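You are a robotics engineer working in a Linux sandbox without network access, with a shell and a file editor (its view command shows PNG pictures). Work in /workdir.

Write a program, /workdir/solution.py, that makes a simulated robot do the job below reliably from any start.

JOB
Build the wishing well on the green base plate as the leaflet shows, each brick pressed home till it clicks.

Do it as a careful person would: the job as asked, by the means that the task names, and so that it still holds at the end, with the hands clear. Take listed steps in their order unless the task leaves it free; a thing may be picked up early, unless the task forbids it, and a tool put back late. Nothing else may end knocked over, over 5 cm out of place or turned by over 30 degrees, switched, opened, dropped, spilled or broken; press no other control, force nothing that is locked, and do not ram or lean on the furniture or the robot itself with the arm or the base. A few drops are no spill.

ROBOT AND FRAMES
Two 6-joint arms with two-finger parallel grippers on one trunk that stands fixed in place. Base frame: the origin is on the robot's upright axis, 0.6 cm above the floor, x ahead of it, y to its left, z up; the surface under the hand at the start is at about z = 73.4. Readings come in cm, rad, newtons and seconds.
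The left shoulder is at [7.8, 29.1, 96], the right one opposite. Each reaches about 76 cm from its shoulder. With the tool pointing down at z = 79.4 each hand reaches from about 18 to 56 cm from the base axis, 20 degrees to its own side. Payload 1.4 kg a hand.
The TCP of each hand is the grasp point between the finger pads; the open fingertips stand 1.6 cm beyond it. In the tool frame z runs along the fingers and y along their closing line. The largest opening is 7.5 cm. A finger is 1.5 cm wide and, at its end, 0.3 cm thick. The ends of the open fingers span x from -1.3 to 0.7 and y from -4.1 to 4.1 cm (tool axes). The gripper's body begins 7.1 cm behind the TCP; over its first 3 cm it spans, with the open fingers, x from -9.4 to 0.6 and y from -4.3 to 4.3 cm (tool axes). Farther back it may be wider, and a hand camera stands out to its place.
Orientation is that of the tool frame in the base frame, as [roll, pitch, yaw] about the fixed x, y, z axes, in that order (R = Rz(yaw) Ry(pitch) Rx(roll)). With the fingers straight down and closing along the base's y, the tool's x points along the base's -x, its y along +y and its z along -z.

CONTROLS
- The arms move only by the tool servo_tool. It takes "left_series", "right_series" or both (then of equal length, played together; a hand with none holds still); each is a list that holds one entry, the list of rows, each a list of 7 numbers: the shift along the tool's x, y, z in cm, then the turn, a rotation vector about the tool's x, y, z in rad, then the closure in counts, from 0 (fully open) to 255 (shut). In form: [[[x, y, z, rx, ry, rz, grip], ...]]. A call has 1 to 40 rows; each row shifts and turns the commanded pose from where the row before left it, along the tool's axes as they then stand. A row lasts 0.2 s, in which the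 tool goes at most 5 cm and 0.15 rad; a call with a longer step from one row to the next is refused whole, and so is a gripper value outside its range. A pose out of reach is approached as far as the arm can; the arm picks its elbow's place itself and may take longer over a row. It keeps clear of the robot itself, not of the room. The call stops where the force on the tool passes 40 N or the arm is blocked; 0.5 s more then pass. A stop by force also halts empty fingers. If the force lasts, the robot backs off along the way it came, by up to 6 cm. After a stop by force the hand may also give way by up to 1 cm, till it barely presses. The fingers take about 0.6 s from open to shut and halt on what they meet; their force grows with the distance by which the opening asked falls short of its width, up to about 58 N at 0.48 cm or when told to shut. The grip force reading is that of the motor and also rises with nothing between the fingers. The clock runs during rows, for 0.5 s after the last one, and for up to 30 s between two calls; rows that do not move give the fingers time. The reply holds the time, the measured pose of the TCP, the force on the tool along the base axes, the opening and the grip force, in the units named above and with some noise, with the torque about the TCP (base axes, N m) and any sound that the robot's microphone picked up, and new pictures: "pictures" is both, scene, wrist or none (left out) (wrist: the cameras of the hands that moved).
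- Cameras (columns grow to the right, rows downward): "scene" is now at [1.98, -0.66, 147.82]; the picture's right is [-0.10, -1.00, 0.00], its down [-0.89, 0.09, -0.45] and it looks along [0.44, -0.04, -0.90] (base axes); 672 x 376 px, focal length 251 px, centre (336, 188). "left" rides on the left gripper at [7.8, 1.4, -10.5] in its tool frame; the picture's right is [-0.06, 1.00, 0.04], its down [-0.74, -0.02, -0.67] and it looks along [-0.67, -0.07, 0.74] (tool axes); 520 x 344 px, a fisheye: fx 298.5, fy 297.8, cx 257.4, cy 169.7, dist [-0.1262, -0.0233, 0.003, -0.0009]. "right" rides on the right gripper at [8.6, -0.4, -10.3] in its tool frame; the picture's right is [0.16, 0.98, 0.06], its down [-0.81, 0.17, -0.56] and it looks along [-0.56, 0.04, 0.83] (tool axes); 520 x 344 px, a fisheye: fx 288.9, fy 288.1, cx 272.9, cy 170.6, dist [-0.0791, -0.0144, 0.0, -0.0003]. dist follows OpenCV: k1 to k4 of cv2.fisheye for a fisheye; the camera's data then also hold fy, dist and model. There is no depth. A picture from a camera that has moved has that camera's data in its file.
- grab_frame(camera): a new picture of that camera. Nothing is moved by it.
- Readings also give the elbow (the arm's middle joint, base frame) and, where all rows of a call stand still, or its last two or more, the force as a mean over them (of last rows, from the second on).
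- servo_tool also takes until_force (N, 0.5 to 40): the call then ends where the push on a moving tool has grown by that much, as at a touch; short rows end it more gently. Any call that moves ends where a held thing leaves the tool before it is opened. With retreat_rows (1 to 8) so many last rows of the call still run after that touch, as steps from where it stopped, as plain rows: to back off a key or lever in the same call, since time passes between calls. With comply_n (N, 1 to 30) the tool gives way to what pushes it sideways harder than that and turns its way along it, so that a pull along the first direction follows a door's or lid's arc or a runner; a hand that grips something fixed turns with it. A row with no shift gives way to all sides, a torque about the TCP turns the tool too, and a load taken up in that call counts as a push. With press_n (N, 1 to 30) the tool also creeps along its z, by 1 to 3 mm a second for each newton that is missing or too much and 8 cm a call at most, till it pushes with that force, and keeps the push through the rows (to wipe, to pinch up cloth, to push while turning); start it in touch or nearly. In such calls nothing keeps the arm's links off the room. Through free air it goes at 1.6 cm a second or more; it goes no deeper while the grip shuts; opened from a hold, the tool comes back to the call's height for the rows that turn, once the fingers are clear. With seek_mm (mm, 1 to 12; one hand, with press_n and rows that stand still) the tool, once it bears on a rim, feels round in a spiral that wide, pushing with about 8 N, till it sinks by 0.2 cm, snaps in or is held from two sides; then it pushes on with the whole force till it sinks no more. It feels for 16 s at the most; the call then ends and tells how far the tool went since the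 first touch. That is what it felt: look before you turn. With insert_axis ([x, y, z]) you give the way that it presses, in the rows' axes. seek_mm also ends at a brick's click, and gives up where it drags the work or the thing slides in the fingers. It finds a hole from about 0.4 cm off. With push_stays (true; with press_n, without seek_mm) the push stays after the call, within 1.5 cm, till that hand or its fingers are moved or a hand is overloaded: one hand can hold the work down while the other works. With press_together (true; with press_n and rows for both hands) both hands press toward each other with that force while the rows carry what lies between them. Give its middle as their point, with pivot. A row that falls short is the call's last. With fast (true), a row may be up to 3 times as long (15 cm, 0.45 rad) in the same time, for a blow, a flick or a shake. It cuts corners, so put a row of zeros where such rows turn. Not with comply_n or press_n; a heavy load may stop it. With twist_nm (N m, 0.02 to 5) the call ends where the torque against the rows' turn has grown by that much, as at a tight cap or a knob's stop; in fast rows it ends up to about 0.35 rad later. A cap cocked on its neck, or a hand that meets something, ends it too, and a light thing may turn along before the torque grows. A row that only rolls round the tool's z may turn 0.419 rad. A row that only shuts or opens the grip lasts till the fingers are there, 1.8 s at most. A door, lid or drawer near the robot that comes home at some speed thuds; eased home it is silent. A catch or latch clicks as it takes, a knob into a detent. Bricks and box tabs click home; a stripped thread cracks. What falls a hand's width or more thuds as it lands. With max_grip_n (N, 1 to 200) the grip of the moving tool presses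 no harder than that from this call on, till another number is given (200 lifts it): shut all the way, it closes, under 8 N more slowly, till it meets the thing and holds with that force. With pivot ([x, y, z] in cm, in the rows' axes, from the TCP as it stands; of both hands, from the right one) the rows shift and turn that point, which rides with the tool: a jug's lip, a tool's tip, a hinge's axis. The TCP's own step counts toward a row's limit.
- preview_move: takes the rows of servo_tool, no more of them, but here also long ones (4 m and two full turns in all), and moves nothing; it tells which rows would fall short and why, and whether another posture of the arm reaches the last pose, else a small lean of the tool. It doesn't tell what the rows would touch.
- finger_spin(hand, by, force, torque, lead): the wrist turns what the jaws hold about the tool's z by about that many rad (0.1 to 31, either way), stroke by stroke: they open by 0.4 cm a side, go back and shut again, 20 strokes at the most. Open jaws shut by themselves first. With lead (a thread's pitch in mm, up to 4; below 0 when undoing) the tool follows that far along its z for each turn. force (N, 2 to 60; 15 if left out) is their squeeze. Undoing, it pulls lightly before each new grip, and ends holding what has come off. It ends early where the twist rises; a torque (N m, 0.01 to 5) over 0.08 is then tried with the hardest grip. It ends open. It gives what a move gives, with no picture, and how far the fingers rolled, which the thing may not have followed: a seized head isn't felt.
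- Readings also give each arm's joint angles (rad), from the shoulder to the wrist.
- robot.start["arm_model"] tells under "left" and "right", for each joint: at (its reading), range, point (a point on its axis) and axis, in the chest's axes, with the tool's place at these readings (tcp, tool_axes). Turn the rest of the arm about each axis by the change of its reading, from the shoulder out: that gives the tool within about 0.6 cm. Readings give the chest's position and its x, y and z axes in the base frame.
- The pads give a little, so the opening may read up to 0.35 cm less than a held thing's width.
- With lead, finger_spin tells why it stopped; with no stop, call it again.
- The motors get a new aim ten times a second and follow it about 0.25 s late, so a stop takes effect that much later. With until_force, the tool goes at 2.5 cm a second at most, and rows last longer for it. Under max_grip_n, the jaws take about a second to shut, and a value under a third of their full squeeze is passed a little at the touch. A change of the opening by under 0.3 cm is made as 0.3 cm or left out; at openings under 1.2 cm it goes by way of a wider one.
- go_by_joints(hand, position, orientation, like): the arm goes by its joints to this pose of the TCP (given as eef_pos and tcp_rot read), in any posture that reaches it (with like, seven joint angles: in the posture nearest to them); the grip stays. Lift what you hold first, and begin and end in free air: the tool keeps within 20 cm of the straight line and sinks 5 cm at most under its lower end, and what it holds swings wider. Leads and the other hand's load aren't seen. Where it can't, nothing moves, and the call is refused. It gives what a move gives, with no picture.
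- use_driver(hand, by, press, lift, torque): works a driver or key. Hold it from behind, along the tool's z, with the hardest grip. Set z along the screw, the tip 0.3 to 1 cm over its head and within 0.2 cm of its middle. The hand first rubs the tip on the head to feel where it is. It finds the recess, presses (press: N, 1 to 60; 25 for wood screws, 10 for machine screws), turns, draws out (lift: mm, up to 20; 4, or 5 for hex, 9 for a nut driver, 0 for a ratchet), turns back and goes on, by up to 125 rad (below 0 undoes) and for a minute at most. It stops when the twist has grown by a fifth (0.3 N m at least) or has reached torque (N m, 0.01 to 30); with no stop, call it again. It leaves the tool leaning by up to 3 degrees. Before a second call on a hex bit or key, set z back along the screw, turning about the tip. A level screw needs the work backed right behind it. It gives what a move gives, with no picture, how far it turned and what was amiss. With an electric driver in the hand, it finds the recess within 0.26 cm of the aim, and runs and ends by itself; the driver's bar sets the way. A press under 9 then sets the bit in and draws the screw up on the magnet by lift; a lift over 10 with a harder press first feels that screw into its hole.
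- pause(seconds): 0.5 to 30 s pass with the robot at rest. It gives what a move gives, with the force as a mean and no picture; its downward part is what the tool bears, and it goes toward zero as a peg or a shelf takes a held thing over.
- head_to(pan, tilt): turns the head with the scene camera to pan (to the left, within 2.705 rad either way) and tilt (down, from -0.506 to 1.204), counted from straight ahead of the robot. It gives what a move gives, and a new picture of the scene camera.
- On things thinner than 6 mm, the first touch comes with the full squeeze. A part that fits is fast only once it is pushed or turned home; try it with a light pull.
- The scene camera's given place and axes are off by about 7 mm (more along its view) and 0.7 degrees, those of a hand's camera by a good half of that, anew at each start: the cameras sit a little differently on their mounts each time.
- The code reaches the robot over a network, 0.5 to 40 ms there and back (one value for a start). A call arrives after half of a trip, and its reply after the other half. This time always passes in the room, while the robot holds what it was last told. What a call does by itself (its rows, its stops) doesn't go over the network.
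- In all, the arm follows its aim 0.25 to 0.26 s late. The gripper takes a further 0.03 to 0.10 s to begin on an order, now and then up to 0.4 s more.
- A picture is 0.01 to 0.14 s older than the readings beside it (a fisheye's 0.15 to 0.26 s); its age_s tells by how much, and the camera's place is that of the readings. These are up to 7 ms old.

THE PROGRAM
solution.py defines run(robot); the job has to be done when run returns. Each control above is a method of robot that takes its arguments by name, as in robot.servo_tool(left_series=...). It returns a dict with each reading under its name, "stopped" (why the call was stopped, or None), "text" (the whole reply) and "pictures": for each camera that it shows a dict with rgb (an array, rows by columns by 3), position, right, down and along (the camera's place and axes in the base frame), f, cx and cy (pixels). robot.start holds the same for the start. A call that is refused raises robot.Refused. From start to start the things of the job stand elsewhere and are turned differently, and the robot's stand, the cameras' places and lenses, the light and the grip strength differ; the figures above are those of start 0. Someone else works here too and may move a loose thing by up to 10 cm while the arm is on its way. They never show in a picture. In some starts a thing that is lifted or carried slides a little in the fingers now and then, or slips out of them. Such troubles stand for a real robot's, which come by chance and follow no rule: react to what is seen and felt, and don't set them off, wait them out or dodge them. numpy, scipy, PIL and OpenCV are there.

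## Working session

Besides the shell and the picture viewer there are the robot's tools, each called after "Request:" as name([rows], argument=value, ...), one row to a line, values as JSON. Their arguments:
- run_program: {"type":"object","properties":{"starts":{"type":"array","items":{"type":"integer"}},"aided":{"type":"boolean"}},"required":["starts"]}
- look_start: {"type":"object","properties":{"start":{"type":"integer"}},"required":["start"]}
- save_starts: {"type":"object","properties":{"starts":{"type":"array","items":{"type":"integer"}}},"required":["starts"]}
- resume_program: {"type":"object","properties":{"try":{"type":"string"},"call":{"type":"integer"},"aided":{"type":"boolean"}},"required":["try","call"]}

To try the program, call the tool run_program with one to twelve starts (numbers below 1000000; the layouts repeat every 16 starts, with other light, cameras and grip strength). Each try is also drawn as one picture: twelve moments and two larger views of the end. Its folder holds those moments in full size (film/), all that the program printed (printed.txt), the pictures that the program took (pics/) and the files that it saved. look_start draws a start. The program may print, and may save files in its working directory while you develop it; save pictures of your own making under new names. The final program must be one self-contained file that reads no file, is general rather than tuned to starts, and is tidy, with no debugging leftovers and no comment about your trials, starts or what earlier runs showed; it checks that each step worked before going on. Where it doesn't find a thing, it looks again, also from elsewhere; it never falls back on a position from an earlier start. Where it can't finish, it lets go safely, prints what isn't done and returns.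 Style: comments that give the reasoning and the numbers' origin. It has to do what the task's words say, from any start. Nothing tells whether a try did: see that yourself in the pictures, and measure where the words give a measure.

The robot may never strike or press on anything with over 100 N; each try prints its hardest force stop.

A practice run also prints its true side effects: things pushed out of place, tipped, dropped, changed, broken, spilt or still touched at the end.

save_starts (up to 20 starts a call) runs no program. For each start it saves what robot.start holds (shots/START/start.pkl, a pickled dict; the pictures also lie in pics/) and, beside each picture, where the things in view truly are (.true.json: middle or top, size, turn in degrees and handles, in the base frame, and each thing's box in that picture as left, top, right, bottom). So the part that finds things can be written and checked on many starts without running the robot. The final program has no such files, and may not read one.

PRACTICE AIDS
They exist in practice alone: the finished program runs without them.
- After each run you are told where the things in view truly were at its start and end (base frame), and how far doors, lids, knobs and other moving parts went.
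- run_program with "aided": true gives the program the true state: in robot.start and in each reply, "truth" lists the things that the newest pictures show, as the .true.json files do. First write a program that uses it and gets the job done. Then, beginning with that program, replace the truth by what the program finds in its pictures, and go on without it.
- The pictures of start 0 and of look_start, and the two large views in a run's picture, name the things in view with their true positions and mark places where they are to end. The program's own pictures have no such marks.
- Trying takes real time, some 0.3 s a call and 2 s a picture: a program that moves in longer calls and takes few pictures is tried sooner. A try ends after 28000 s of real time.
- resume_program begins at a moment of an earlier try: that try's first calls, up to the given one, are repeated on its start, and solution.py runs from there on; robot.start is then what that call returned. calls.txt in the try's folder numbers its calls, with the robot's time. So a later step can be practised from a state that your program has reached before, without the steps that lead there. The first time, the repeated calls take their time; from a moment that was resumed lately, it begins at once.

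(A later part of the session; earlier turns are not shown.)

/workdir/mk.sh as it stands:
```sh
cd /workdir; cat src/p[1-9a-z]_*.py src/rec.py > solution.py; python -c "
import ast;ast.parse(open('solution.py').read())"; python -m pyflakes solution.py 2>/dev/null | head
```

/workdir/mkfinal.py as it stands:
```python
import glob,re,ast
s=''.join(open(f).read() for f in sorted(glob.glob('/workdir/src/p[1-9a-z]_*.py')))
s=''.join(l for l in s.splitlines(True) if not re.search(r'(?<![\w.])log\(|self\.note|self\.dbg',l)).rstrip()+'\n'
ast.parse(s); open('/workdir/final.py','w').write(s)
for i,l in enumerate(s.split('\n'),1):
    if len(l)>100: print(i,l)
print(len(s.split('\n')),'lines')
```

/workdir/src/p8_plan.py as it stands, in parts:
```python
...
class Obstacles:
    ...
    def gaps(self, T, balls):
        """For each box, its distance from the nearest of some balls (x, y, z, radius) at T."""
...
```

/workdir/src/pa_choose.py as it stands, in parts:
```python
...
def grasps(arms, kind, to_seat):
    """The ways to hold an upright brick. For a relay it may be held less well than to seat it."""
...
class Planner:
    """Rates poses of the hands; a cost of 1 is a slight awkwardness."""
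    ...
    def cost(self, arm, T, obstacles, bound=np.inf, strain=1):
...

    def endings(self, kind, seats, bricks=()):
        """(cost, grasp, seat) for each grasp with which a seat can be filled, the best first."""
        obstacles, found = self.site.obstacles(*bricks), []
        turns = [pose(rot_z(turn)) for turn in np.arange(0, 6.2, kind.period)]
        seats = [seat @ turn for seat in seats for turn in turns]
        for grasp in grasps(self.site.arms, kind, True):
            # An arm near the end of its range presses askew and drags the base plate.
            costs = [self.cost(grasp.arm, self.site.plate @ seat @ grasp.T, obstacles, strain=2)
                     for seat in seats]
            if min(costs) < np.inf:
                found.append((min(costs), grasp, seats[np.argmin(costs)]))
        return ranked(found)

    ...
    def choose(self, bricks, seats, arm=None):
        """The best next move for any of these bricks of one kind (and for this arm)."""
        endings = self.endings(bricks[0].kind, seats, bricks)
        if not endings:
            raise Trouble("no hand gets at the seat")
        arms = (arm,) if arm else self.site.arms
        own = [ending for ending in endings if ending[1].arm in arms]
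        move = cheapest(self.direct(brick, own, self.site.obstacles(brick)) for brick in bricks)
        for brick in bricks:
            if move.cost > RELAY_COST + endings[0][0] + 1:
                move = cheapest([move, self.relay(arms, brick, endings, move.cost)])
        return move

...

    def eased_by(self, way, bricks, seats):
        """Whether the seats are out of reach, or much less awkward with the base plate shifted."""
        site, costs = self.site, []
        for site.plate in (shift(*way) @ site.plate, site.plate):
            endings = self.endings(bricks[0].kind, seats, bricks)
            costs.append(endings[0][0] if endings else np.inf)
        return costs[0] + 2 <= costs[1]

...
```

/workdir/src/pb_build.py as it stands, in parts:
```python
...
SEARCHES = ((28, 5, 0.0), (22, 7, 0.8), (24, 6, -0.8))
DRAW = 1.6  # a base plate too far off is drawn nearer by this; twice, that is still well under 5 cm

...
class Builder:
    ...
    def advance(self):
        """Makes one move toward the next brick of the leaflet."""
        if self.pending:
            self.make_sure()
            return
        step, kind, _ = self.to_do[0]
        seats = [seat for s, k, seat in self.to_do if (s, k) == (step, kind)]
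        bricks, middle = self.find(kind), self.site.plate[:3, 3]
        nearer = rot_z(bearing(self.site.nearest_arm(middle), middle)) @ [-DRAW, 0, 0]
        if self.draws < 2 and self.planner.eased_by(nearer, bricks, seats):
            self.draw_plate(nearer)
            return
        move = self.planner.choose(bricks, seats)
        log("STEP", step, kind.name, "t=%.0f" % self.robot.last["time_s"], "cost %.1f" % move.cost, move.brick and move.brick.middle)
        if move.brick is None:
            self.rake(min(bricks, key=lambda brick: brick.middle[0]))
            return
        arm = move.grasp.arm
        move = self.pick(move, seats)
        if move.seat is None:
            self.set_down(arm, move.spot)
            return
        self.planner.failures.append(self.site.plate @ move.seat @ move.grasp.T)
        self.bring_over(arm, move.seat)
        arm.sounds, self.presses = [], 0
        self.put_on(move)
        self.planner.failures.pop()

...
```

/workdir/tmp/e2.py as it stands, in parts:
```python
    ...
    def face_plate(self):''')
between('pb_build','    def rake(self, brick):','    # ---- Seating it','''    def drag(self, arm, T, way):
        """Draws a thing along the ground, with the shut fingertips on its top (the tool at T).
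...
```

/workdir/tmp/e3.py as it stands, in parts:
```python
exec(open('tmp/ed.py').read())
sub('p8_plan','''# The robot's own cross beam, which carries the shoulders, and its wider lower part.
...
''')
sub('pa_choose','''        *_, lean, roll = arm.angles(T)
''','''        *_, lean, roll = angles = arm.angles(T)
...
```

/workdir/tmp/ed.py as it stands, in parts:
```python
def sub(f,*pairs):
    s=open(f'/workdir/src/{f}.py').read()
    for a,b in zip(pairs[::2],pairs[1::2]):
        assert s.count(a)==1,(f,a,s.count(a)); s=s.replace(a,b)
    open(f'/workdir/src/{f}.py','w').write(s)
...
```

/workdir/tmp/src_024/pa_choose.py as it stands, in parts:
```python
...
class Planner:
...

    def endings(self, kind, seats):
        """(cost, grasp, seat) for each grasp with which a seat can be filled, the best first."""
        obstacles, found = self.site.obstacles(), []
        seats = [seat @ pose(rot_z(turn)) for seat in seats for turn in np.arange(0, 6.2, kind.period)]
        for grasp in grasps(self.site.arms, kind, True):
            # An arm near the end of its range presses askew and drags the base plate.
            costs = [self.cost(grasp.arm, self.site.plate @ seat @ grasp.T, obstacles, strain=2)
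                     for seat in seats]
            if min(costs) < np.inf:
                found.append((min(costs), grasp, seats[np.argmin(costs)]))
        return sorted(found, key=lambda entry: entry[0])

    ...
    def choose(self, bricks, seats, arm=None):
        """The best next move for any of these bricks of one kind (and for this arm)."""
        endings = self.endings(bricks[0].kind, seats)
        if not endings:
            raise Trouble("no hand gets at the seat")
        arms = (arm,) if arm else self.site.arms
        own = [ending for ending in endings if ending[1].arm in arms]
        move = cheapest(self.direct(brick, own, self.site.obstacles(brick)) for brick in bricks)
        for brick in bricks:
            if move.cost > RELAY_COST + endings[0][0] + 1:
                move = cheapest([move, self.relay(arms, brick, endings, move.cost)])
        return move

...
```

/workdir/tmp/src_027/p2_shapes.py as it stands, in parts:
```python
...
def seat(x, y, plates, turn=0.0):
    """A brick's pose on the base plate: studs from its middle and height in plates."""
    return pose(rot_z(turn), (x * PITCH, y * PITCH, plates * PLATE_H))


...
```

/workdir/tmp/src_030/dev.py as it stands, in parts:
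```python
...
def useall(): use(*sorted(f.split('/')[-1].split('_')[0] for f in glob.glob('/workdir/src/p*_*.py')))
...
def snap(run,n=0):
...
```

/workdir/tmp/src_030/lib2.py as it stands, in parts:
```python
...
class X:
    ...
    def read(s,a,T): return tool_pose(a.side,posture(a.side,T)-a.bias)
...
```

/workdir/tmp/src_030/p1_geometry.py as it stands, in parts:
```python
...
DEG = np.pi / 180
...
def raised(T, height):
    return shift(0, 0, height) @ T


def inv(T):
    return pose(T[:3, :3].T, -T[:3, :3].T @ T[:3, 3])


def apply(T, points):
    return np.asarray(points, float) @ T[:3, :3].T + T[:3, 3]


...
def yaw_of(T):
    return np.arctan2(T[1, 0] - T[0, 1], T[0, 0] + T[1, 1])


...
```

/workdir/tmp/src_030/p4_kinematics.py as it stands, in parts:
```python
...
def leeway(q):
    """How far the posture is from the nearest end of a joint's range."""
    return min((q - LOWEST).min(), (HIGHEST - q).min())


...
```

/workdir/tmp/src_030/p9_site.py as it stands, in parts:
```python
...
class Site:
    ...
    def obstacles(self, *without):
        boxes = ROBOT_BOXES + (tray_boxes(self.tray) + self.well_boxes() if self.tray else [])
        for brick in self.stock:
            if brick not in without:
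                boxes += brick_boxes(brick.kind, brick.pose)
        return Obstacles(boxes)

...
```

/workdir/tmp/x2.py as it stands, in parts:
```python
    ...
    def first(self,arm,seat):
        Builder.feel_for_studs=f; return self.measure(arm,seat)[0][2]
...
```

```bash
cd /workdir; export OMP_NUM_THREADS=1 OPENBLAS_NUM_THREADS=1; cat > tmp/g2.py <<'E'
exec(open('src/dev.py').read()); useall()
B=snap('030_start150',285); S=B.site; pl=Planner(S); step,kind,seat=B.to_do[0]; print(kind.name,seat[:3,3],S.plate[:3,3],yaw_of(S.plate)/DEG,[np.degrees(a.bias) for a in S.arms])
for b in S.stock: print(b.kind.name,apply(inv(S.plate),b.middle),round(b.match,2))
ob=S.obstacles(); n=0
for g in grasps(S.arms,kind,True):
    T=S.plate@seat@g.T; sp=min(g.arm.leeway(T),g.arm.leeway(raised(T,4)))
    if sp>0:
        gs=ob.gaps(T,pl.balls[g.arm]); print(g.arm.name,g.tilt,round(yaw_of(g.T)/DEG),'spare %.2f gap %.2f box %d'%(sp,gs.min(),gs.argmin()),'cost %.1f'%pl.cost(g.arm,T,ob))
print(apply(inv(S.tray.frame),S.plate[:3,3]),S.tray.half)
E
python tmp/g2.py; sh show.sh 030_start150 0 36 200 | grep -v mount;  sh show.sh 030_start150 280 345 170
```

```text
grey 2x2 brick [3.2  0.   0.64] [45.35 -6.97 74.33] 109.35082606647133 [array([ 0.45,  0.22,  0.29, -1.19, -0.93, -1.59]), array([ 0.79, -0.09,  0.48, -1.68, -2.14,  0.15])]
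purple slope [-12.75  -0.65   0.82] 0.78
brown 2x6 plate [-17.08  10.35   0.16] 0.65
blue tile [23.26 15.87 -0.55] 0.7
white round brick [32.63  7.33  0.18] 0.77
purple slope [46.83 -1.01  0.17] 0.69
white round brick [26.45  8.28  0.14] 0.76
pink round brick [17.73  1.22  0.41] 0.71
grey 2x6 brick [5.71 2.31 0.57] 0.41
purple slope [ 14.07 -16.88   0.07] 0.74
pink round brick [ 23.27 -17.92   0.5 ] 0.65
purple slope [  7.95 -16.32   0.41] 0.76
yellow round brick [ 40.4  -14.28  -0.33] 0.77
purple 2x2 brick [34.63 -6.8   0.41] 0.62
grey 2x2 brick [-19.56  -9.11   0.77] 0.56
left -10 90 spare 0.10 gap -0.35 box 32 cost inf
left -5 90 spare 0.07 gap -0.35 box 32 cost inf
left 0 0 spare 0.05 gap -0.35 box 32 cost inf
left 5 90 spare 0.02 gap -0.35 box 32 cost inf
left 10 180 spare 0.24 gap -0.75 box 13 cost inf
left 15 180 spare 0.48 gap -0.75 box 13 cost inf
left 20 180 spare 0.67 gap -0.75 box 13 cost inf
left 25 180 spare 0.83 gap -0.75 box 15 cost inf
left 10 -90 spare 0.22 gap -0.35 box 32 cost inf
left 15 -90 spare 0.37 gap -0.35 box 32 cost inf
left 20 -90 spare 0.49 gap -0.35 box 32 cost inf
left 25 -90 spare 0.59 gap -0.35 box 32 cost inf
right -10 0 spare 0.31 gap -0.75 box 13 cost inf
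right -5 0 spare 0.37 gap -0.75 box 13 cost inf
right 0 0 spare 0.43 gap -0.75 box 13 cost inf
right 5 0 spare 0.47 gap -0.75 box 13 cost inf
right 10 0 spare 0.51 gap -0.75 box 13 cost inf
right 15 0 spare 0.54 gap -0.75 box 13 cost inf
right 20 0 spare 0.57 gap -0.75 box 13 cost inf
right 25 0 spare 0.59 gap -0.75 box 13 cost inf
right -10 180 spare 0.37 gap -0.75 box 15 cost inf
right -5 180 spare 0.34 gap -0.75 box 15 cost inf
right 0 0 spare 0.31 gap -0.75 box 13 cost inf
right 5 180 spare 0.27 gap -0.75 box 15 cost inf
right 10 180 spare 0.24 gap -0.75 box 13 cost inf
right 15 180 spare 0.20 gap -0.75 box 13 cost inf
right 20 180 spare 0.16 gap -0.75 box 13 cost inf
right 25 180 spare 0.11 gap -0.75 box 15 cost inf
right 0 0 spare 0.29 gap -0.35 box 32 cost inf
right 5 -90 spare 0.47 gap -0.35 box 32 cost inf
right 10 -90 spare 0.64 gap -0.35 box 32 cost inf
right 15 -90 spare 0.79 gap -0.35 box 32 cost inf
right 20 -90 spare 0.94 gap -0.35 box 32 cost inf
right 25 -90 spare 1.09 gap -0.35 box 32 cost inf
[-3.76  0.04  0.05] [13.12 37.5 ]
 21 bearings [44.93 -6.29 74.29 0.36] [0.5 0.2 0.3 -1.2 -0.9 -1.6 0.8 -0.1 0.5 -1.7 -2.1 0.1] cost 8.776142004396043 worst 1.424262742931604
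 21 [[0.4 0.1 -0.6 0.1 0. -0.4 0.4 -0.1]
 21 facing [34. 23.]
 23 sweep [39. -36. 74.] 4 []
 25 sweep [56. -34. 74.] 6 []
 27 sweep [53. -6. 74.] 10 []
 29 sweep [37. -8. 74.] 13 []
 32 sweep [35. 20. 74.] 18 []
 34 sweep [51. 22. 74.] 18 []
 34 stock ['blue tile', 'blue tile', 'brown 2x6 plate', 'grey 2x2 brick', 'grey 2x2 brick', 'grey 2x6 brick', 'grey 2x6 brick', 'grey 2x6 brick', 'pink round brick', 'pink round brick', 'purple 2x2 br
 34 STEP 2 blue tile t=187 cost 7.2 [58. -10.32 73.84]
280 slide 0 1.2 [5.8 1.1 -0.3]
282 miss [0.2 0.2 3.4| 0.2 -1.1 0.8] m0.42
282 rests [0.2 0.1 3.3]
284 press 16 ['click'] [-0.7 -1.1 -4.9]
289 check [-0.1 0.1 0.0| 0.3 -0.5 0.1] rawz -0.2 m0.54 ['click']
299 raked [-1.38 -0.8 0. ] [0.03 -0. -0.45] [-0.74 -0.43 0.01]
302 relocate 1.06 [-0.62 0.11 -0.13]
311 raked [-1.38 -0.81 0. ] [-0.08 0.1 -0.36] [-0.34 -0.27 0.05]
314 relocate 1.06 [-0.89 -1.17 -0.07]
314 STEP 4 grey 2x2 brick t=592 cost 5.3 [60.43 -22.41 74.99]
316 hover [('grey 2x2 brick', 0.72, 0, array([0. , -0.4, 0.1]))]
316 grasp right 20 0 cost 5.2 seat
318 refine [-0.5 0.1 0.9|-0.2 -0.3 -0.1] 0.64
321 down 0.77 F 0.2 False
322 refine [-0.4 -0.4 0.3|-0.2 1.2 -0.3] 0.68
327 shut [0.4 0.0 1.1| 0.0 -0.0 0.0] 3.08
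329 load [-2.6 -0.1 -0.4|-0.2 0.0 -0.2] m0.67
331 miss [0.4 1.8 40.7|-0.3 0.9 0.9] m0.51
333 miss [0.3 3.7 29.8| 0.1 0.0 0.3] m0.58
340 miss [-0.1 4.0 4.6|-0.1 -0.8 0.1] m0.34
340 rests [0.4 4.1 4.2]
344 slide 0 1.7 [0.4 -9.6 -1.3]
```

```bash
cd /workdir; export OMP_NUM_THREADS=1 OPENBLAS_NUM_THREADS=1; python - <<'E'
exec(open('tmp/ed.py').read())
sub('pa_choose','''    def endings(self, kind, seats, bricks=()):
        """(cost, grasp, seat) for each grasp with which a seat can be filled, the best first."""
        obstacles, found = self.site.obstacles(*bricks), []
''','''    def endings(self, kind, seats):
        """(cost, grasp, seat) for each grasp with which a seat can be filled, the best first.

        The fingers stay over the base plate, so no loose brick is in their way."""
        obstacles, found = self.site.obstacles(*self.site.stock), []
''','''        endings = self.endings(bricks[0].kind, seats, bricks)
        if not endings:''','''        endings = self.endings(bricks[0].kind, seats)
        if not endings:''','''    def eased_by(self, way, bricks, seats):''','''    def eased_by(self, way, kind, seats):''','''            endings = self.endings(bricks[0].kind, seats, bricks)
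            costs''','''            endings = self.endings(kind, seats)
            costs''')
sub('pb_build','self.draws < 2 and self.planner.eased_by(nearer, bricks, seats)','self.draws < 3 and self.planner.eased_by(nearer, kind, seats)',
'DRAW = 1.6  # a base plate too far off is drawn nearer by this; twice, that is still well under 5 cm','DRAW = 1.6  # a base plate too far off is drawn nearer by this, of which friction takes about half')
E
cat src/p7_find.py; sed -n 1,60p src/p1_geometry.py
```

```text
# --------------------------------------------------------------------------------------
# Finding loose bricks in a hand's picture
# --------------------------------------------------------------------------------------

SHAPES = [[TILE], [LONG], [BEAM], [SLOPE], [PURPLE, GREY], [YELLOW, PINK, WHITE]]
# The range of each colour in the terms of colour_of, wide enough for glare and shadows.
COLOURS = {
    "blue": ((-9, 0.5), (-140, -90), (0.25, 9)),
    "purple": ((-9, 0.2), (-90, -38), (0.22, 9)),
    "pink": ((-1.9, 9), (-38, 35), (0.17, 9)),
    "yellow": ((-9, 9), (55, 105), (0.45, 9)),
    "brown": ((-9, 0.1), (-140, 110), (0, 0.9)),
    "grey": ((-2.2, 0.2), (-180, 180), (0, 0.26)),
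    "white": ((-1.4, 9), (-180, 180), (0, 0.26)),
}
# True bricks give 0.55 to 0.9, white ones less; chance patterns about 0.3 and seldom over 0.45.
FAINT_MATCH, GOOD_MATCH, CLEAR_MATCH = 0.3, 0.4, 0.5
CLEAR_SCORE = 8  # a whole brick in plain view scores 12 to 50, a part of another one under 6


class Brick:
    """A loose brick, with how well its edges matched and how much of a picture it explained."""

    def __init__(self, kind, T, match=1.0, score=0.0):
        self.kind, self.pose, self.match, self.score = kind, T, match, score

    @property
    def middle(self):
        return apply(self.pose, [0, 0, self.kind.height / 2])

    @property
    def bottom(self):
        return apply(self.pose, self.kind.hull)[:, 2].min()

    @property
    def top(self):
        return apply(self.pose, self.kind.hull)[:, 2].max()

    def overlaps(self, other):
        """Whether the two would have to take up the same room."""
        first, second = (apply(b.pose, np.outer(np.linspace(-1, 1, 5), [np.ptp(b.kind.half), 0, 0])
                               + [0, 0, b.kind.height / 2]) for b in (self, other))
        return np.linalg.norm((first[:, None] - second)[..., :2], axis=-1).min() < 2.85


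def busy_spots(view, tray):
    """Places with edges of all directions close together, as studs and corners have them.

    The rim and the wood's grain run one way only, and so drop out."""
    field, frame = view.edges(1), raised(tray.frame, 1.0)
    flat = table_map(view, frame, np.dstack([field, np.linalg.norm(field, axis=-1)]))
    flat = cv2.GaussianBlur(flat, (0, 0), 1.3 / CELL)
    busy = flat[..., 2] - np.hypot(flat[..., 0], flat[..., 1])
    busy[busy < 0.85 * cv2.dilate(busy, np.ones((11, 11)))] = 0  # a peak's flanks
    while busy.max() > 0.13:
        peak = np.unravel_index(busy.argmax(), busy.shape)
        yield apply(frame, [AHEAD[peak], ACROSS[peak], 0.5])
        busy[np.hypot(AHEAD - AHEAD[peak], ACROSS - ACROSS[peak]) < 3] = 0


def resting(kind, R, point, ground):
    """The pose of a brick, turned by R, that rests on the ground with its middle over a point."""
    T = pose(R, point - R @ [0, 0, kind.height / 2])
    return raised(T, ground - Brick(kind, T).bottom)


def match_near(view, kind, T, reach):
    """Searches round T (base frame). Returns the match, and the pose shifted along the ground."""
    match, seen = view.search(alone(kind), inv(view.camera) @ T, reach)
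    eye, before = view.camera[:3, 3], Brick(kind, T).middle
    ray = Brick(kind, view.camera @ seen).middle - eye
    return match, shift(*eye + ray * (before - eye)[2] / min(ray[2], -1) - before) @ T


def right_row(view, kind, T, others=()):
    """A long brick's studs also match when they are a row off. So those poses compete with the
    fitted one, T (camera's frame); a wrong one scores about half as much as the right one."""
    if not kind.long:
        return T
    rivals = []
    for rows in (0, -1, 1):
        start = T @ shift(rows * PITCH, 0, 0)
        prior = near_to(start, [0.3, 0.3, 0.2, 0.02, 0.02, 0.05])
        other, gain = view.fit(alone(kind), start, prior, view.hand + list(others))
        score = gain * view.search(alone(kind), other, 0, view.hand)[0]
        rivals.append((score, other) if rows else (1.15 * score, T))
    return best(rivals)[1]


def colour_of(view, shape, T):
    """Brightness against the surroundings, hue (degrees) and chroma of a shape at T.

    Glare only ever whitens, so the darker and the more colourful pixels are the ones to go by."""
    parts = moved(T, alone(shape))
    low, high = view.window(parts, 1, 12)
    region = np.s_[low[1]:high[1], low[0]:high[0]]
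    body = np.uint8(Drawing(view.lens, 1, (*low, *high), parts).label > 0)
    inside = cv2.erode(body, np.ones((3, 3))) * view.free[region] > 0
    around = (1 - cv2.dilate(body, np.ones((7, 7)))) * view.free[region] > 0
    if min(inside.sum(), around.sum()) < 50:
        return np.full(3, np.nan)
    tone, ground = (np.log(view.balanced[region][zone] + 12) @ OPPONENT.T
                    for zone in (inside, around))
    ground[ground[:, 1] < -0.3, 0] += 1.5  # the green plate is so much darker than the tray
    strength = tone[:, 1:] @ np.median(tone[:, 1:], axis=0)
    red, yellow = tone[strength >= np.percentile(strength, 60), 1:].mean(0)
    return (np.percentile(tone[:, 0], 35) - np.percentile(ground[:, 0], 70),
            np.arctan2(yellow, red) / DEG, np.hypot(red, yellow))


def kind_by_colour(view, kinds, T):
    """Which of these kinds of one shape has the colour that is seen at T (camera's frame)."""
    if view.shows(kinds[0], T) > 0.75:
        colour = colour_of(view, kinds[0], T)
        for kind in kinds:
            low, high = np.transpose(COLOURS[kind.colour])
            if (low <= colour).all() and (colour <= high).all():
                return kind
    return None


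def focused(view, kind):
    """The view, narrowed to the pixels that have about the colour of this kind."""
    _, red, yellow = cv2.split(np.log(cv2.GaussianBlur(view.balanced, (0, 0), 1) + 12) @ OPPONENT.T)
    _, hue, chroma = COLOURS[kind.colour]
    mask = cv2.inRange(np.dstack([np.arctan2(yellow, red) / DEG, np.hypot(red, yellow)]),
                       (hue[0], chroma[0] / 2), (hue[1], chroma[1]))
    return view.narrowed(focus=np.float32(cv2.dilate(cv2.erode(mask, None), np.ones((9, 9))) > 0))


def lacks_studs(view, T):
    """Whether two studs of a 2x2 brick at T fail to show their bores, as on a slope from above."""
    ring, shown = np.array([BORE_R * rot_z(turn * np.pi / 6)[0] for turn in range(13)]), []
    for x, y in product((-PITCH / 2, PITCH / 2), repeat=2):
        points = apply(T, ring + (x, y, PURPLE.top))
        along = np.diff(view.lens.project(points) @ [1, 1j])
        edges = view.sample(view.edges(1) @ [1, 1j], (points[1:] + points[:-1]) / 2)
        shown.append(-np.mean(edges * along.conj() / along).real)
    return norm(T[:3, 3]) < 24 and sorted(shown)[1] < 0.35 * max(shown)  # too fine from afar


def brick_at(view, kinds, point, ground, rest=np.eye(3), lean=0.01):
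    """The brick of this shape that lies about the point, if there is one.

    rest is the turn that lays it on the face to be tried, and lean how far it may be off that."""
    shape = kinds[0]
    reach, step = (4.5, 9 * DEG) if shape.long else (2.2, 22.5 * DEG)
    period = shape.period if abs(rest[2, 2]) > 0.9 else 2 * np.pi
    turns = [rot_z(yaw) @ rest for yaw in np.arange(step / 2, period, step)]
    for reach, needed in ((reach, 0.2), (1.7, 0.27)):  # the second time, in the right perspective
        match, placed = best(match_near(view, shape, resting(shape, R, point, ground), reach)
                             for R in turns)
        point, T = Brick(shape, placed).middle, inv(view.camera) @ placed
        if match < needed or not kind_by_colour(view, kinds, T):
            return None
    prior = near_to(T, [1, 1, 0.5, lean, lean, 0.2], placed[:3, :3])
    T, gain = view.fit(alone(shape), T, prior, view.hand)
    match, kind = view.search(alone(shape), T, 0)[0], kind_by_colour(view, kinds, T)
    height = Brick(shape, view.camera @ T).bottom - ground  # its size tells this to about 0.5 cm
    if match < GOOD_MATCH or not kind or abs(height) > 1.4:
        return None
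    if kind is PURPLE and rest[2, 2] > 0.9 and lacks_studs(view, T):
        return None
    score = (1 - lean) * gain * match ** 2 / (1 + height ** 2 / 4)
    return Brick(kind, view.camera @ T, match, score)


def refitted(view, brick, reach, height_spread):
    """A known brick, fitted to a new picture; its match tells whether it is still about there."""
    kind = brick.kind
    T = inv(view.camera) @ match_near(view, kind, brick.pose, reach)[1]
    prior = near_to(T, [1, 1, height_spread, 0.01, 0.01, 0.1], brick.pose[:3, :3])
    T, gain = view.fit(alone(kind), T, prior, view.hand)
    T = right_row(view, kind, T)
    match = view.search(alone(kind), T, 0)[0]
    return Brick(kind, view.camera @ T, match, gain * match ** 2)


def seen_again(view, old):
    """A known brick, if it is still there. The hand's shadow may dim its edges or spoil its
    colour, but hardly both. It scores less than an equally good find that assumes nothing."""
    brick = refitted(view, old, 1.5, 0.5)
    coloured = kind_by_colour(view, [old.kind], inv(view.camera) @ brick.pose)
    brick.score *= (0.9 if coloured else 0.5) / (1 + (brick.bottom - old.bottom) ** 2 / 4)
    if brick.match > (FAINT_MATCH if coloured else GOOD_MATCH):
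        yield brick


def strays_at(view, kind, point, ground):
    """The ways in which a brick that has fallen or been knocked may be lying about the point.

    The view has to be focused on its colour."""
    about = point + np.array(list(product((-2, 0, 2), (-2, 0, 2), [0])))
    if not view.sample(view.focus, apply(inv(view.camera), about)).any():
        return []
    rests = [np.eye(3), rot_x(90 * DEG)]
    if kind is SLOPE:  # its other side, its back and its slanting face
        rests += [rot_x(-90 * DEG), rot_y(-90 * DEG), rot_y(138 * DEG)]
    else:
        rests += [rot_x(np.pi)] + [rests[1] @ rot_z(45 * DEG)] * (kind.form == "round")
    found = [brick_at(view, [kind], point, ground, rest, 0.15) for rest in rests]
    return [brick for brick in found + [brick_at(view, [kind], point, ground)]
            if brick and brick.match > CLEAR_MATCH and brick.score > CLEAR_SCORE]


def winners(rivals):
    """Of the bricks that are seen in one place, the one that explains most stays."""
    found = []
    for brick in sorted(rivals, key=lambda brick: -brick.score):
        if not any(brick.overlaps(other) for other in found):
            found.append(brick)
    return found


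"""Builds the wishing well on the green base plate, in the leaflet's order.

The studs allow a miss of half a millimetre, and the arms' readings are off by ten times that.
So the arms first calibrate themselves on the base plate, and each brick is then placed by
pictures that show it and the well together, and at last by feel. For each brick:

1. find it in the hands' pictures, and plan a grasp that suits both it and its seat (it is set
   down on the way, or raked nearer, where no single grasp does);
2. take it, and measure how it sits in the fingers;
3. lower it on to the studs, and slide it till they catch it;
4. press till it clicks, let go, and check in a picture that it is home.

A step that fails raises Trouble; the hands are then emptied and the brick is looked for anew.
"""

import re
from collections import namedtuple
from contextlib import suppress
from functools import cache, cached_property
from itertools import product

import cv2
import numpy as np
from scipy import ndimage
from scipy.optimize import least_squares
from scipy.spatial.transform import Rotation

# --------------------------------------------------------------------------------------
# Poses (4 x 4 matrices; cm and rad)
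# --------------------------------------------------------------------------------------

DEG = np.pi / 180
UP = np.array([0.0, 0.0, 1.0])
DOWN = np.diag([-1.0, 1.0, -1.0])  # the tool's axes with the fingers straight down


def rot(vector):
    return cv2.Rodrigues(np.asarray(vector, float))[0]


def rotvec(R):
    return Rotation.from_matrix(R).as_rotvec()


def rot_x(angle):
    return rot([angle, 0, 0])


def rot_y(angle):
    return rot([0, angle, 0])


def rot_z(angle):
    return rot([0, 0, angle])


def pose(R=np.eye(3), p=(0, 0, 0)):
    T = np.eye(4)
    T[:3, :3], T[:3, 3] = R, p
    return T
```

```bash
cd /workdir; export OMP_NUM_THREADS=1 OPENBLAS_NUM_THREADS=1; python mkfinal.py; python tmp/lint.py final.py | grep -v "'side'"; sh mk.sh; tail -3 solution.py | cut -c1-100; python tmp/plan2.py 030_start150; rm -rf tmp/src_034; cp -r src tmp/src_034; df -h /workdir | tail -1
```

```text
2332 lines
UNDEFINED .Brick.top self
unused global run
unused attrs set()
self attrs undefined set()
        B.build()
      else: _run(_R)
    log('END sim %.0f s cpu %.0f s real %.0f s'%(_R.last['time_s'],_tm.process_time(),_tm.time()-t))
030_start150: facing [31. 42.] bl:R20(8) gr:L15(2) gr:R15(2) gr:R10(2) gr:R25(3) wh:R10(0) wh:L15(1) pi:L15(0) pi:R10(1) br:R0(1) pu:L20(2) pu:R15(1) pu:L25(2) pu:L20(1) pu:L0>L25(1) ye:L25(1) 3s
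/dev/vda        252G   12G   70G  14% /
```

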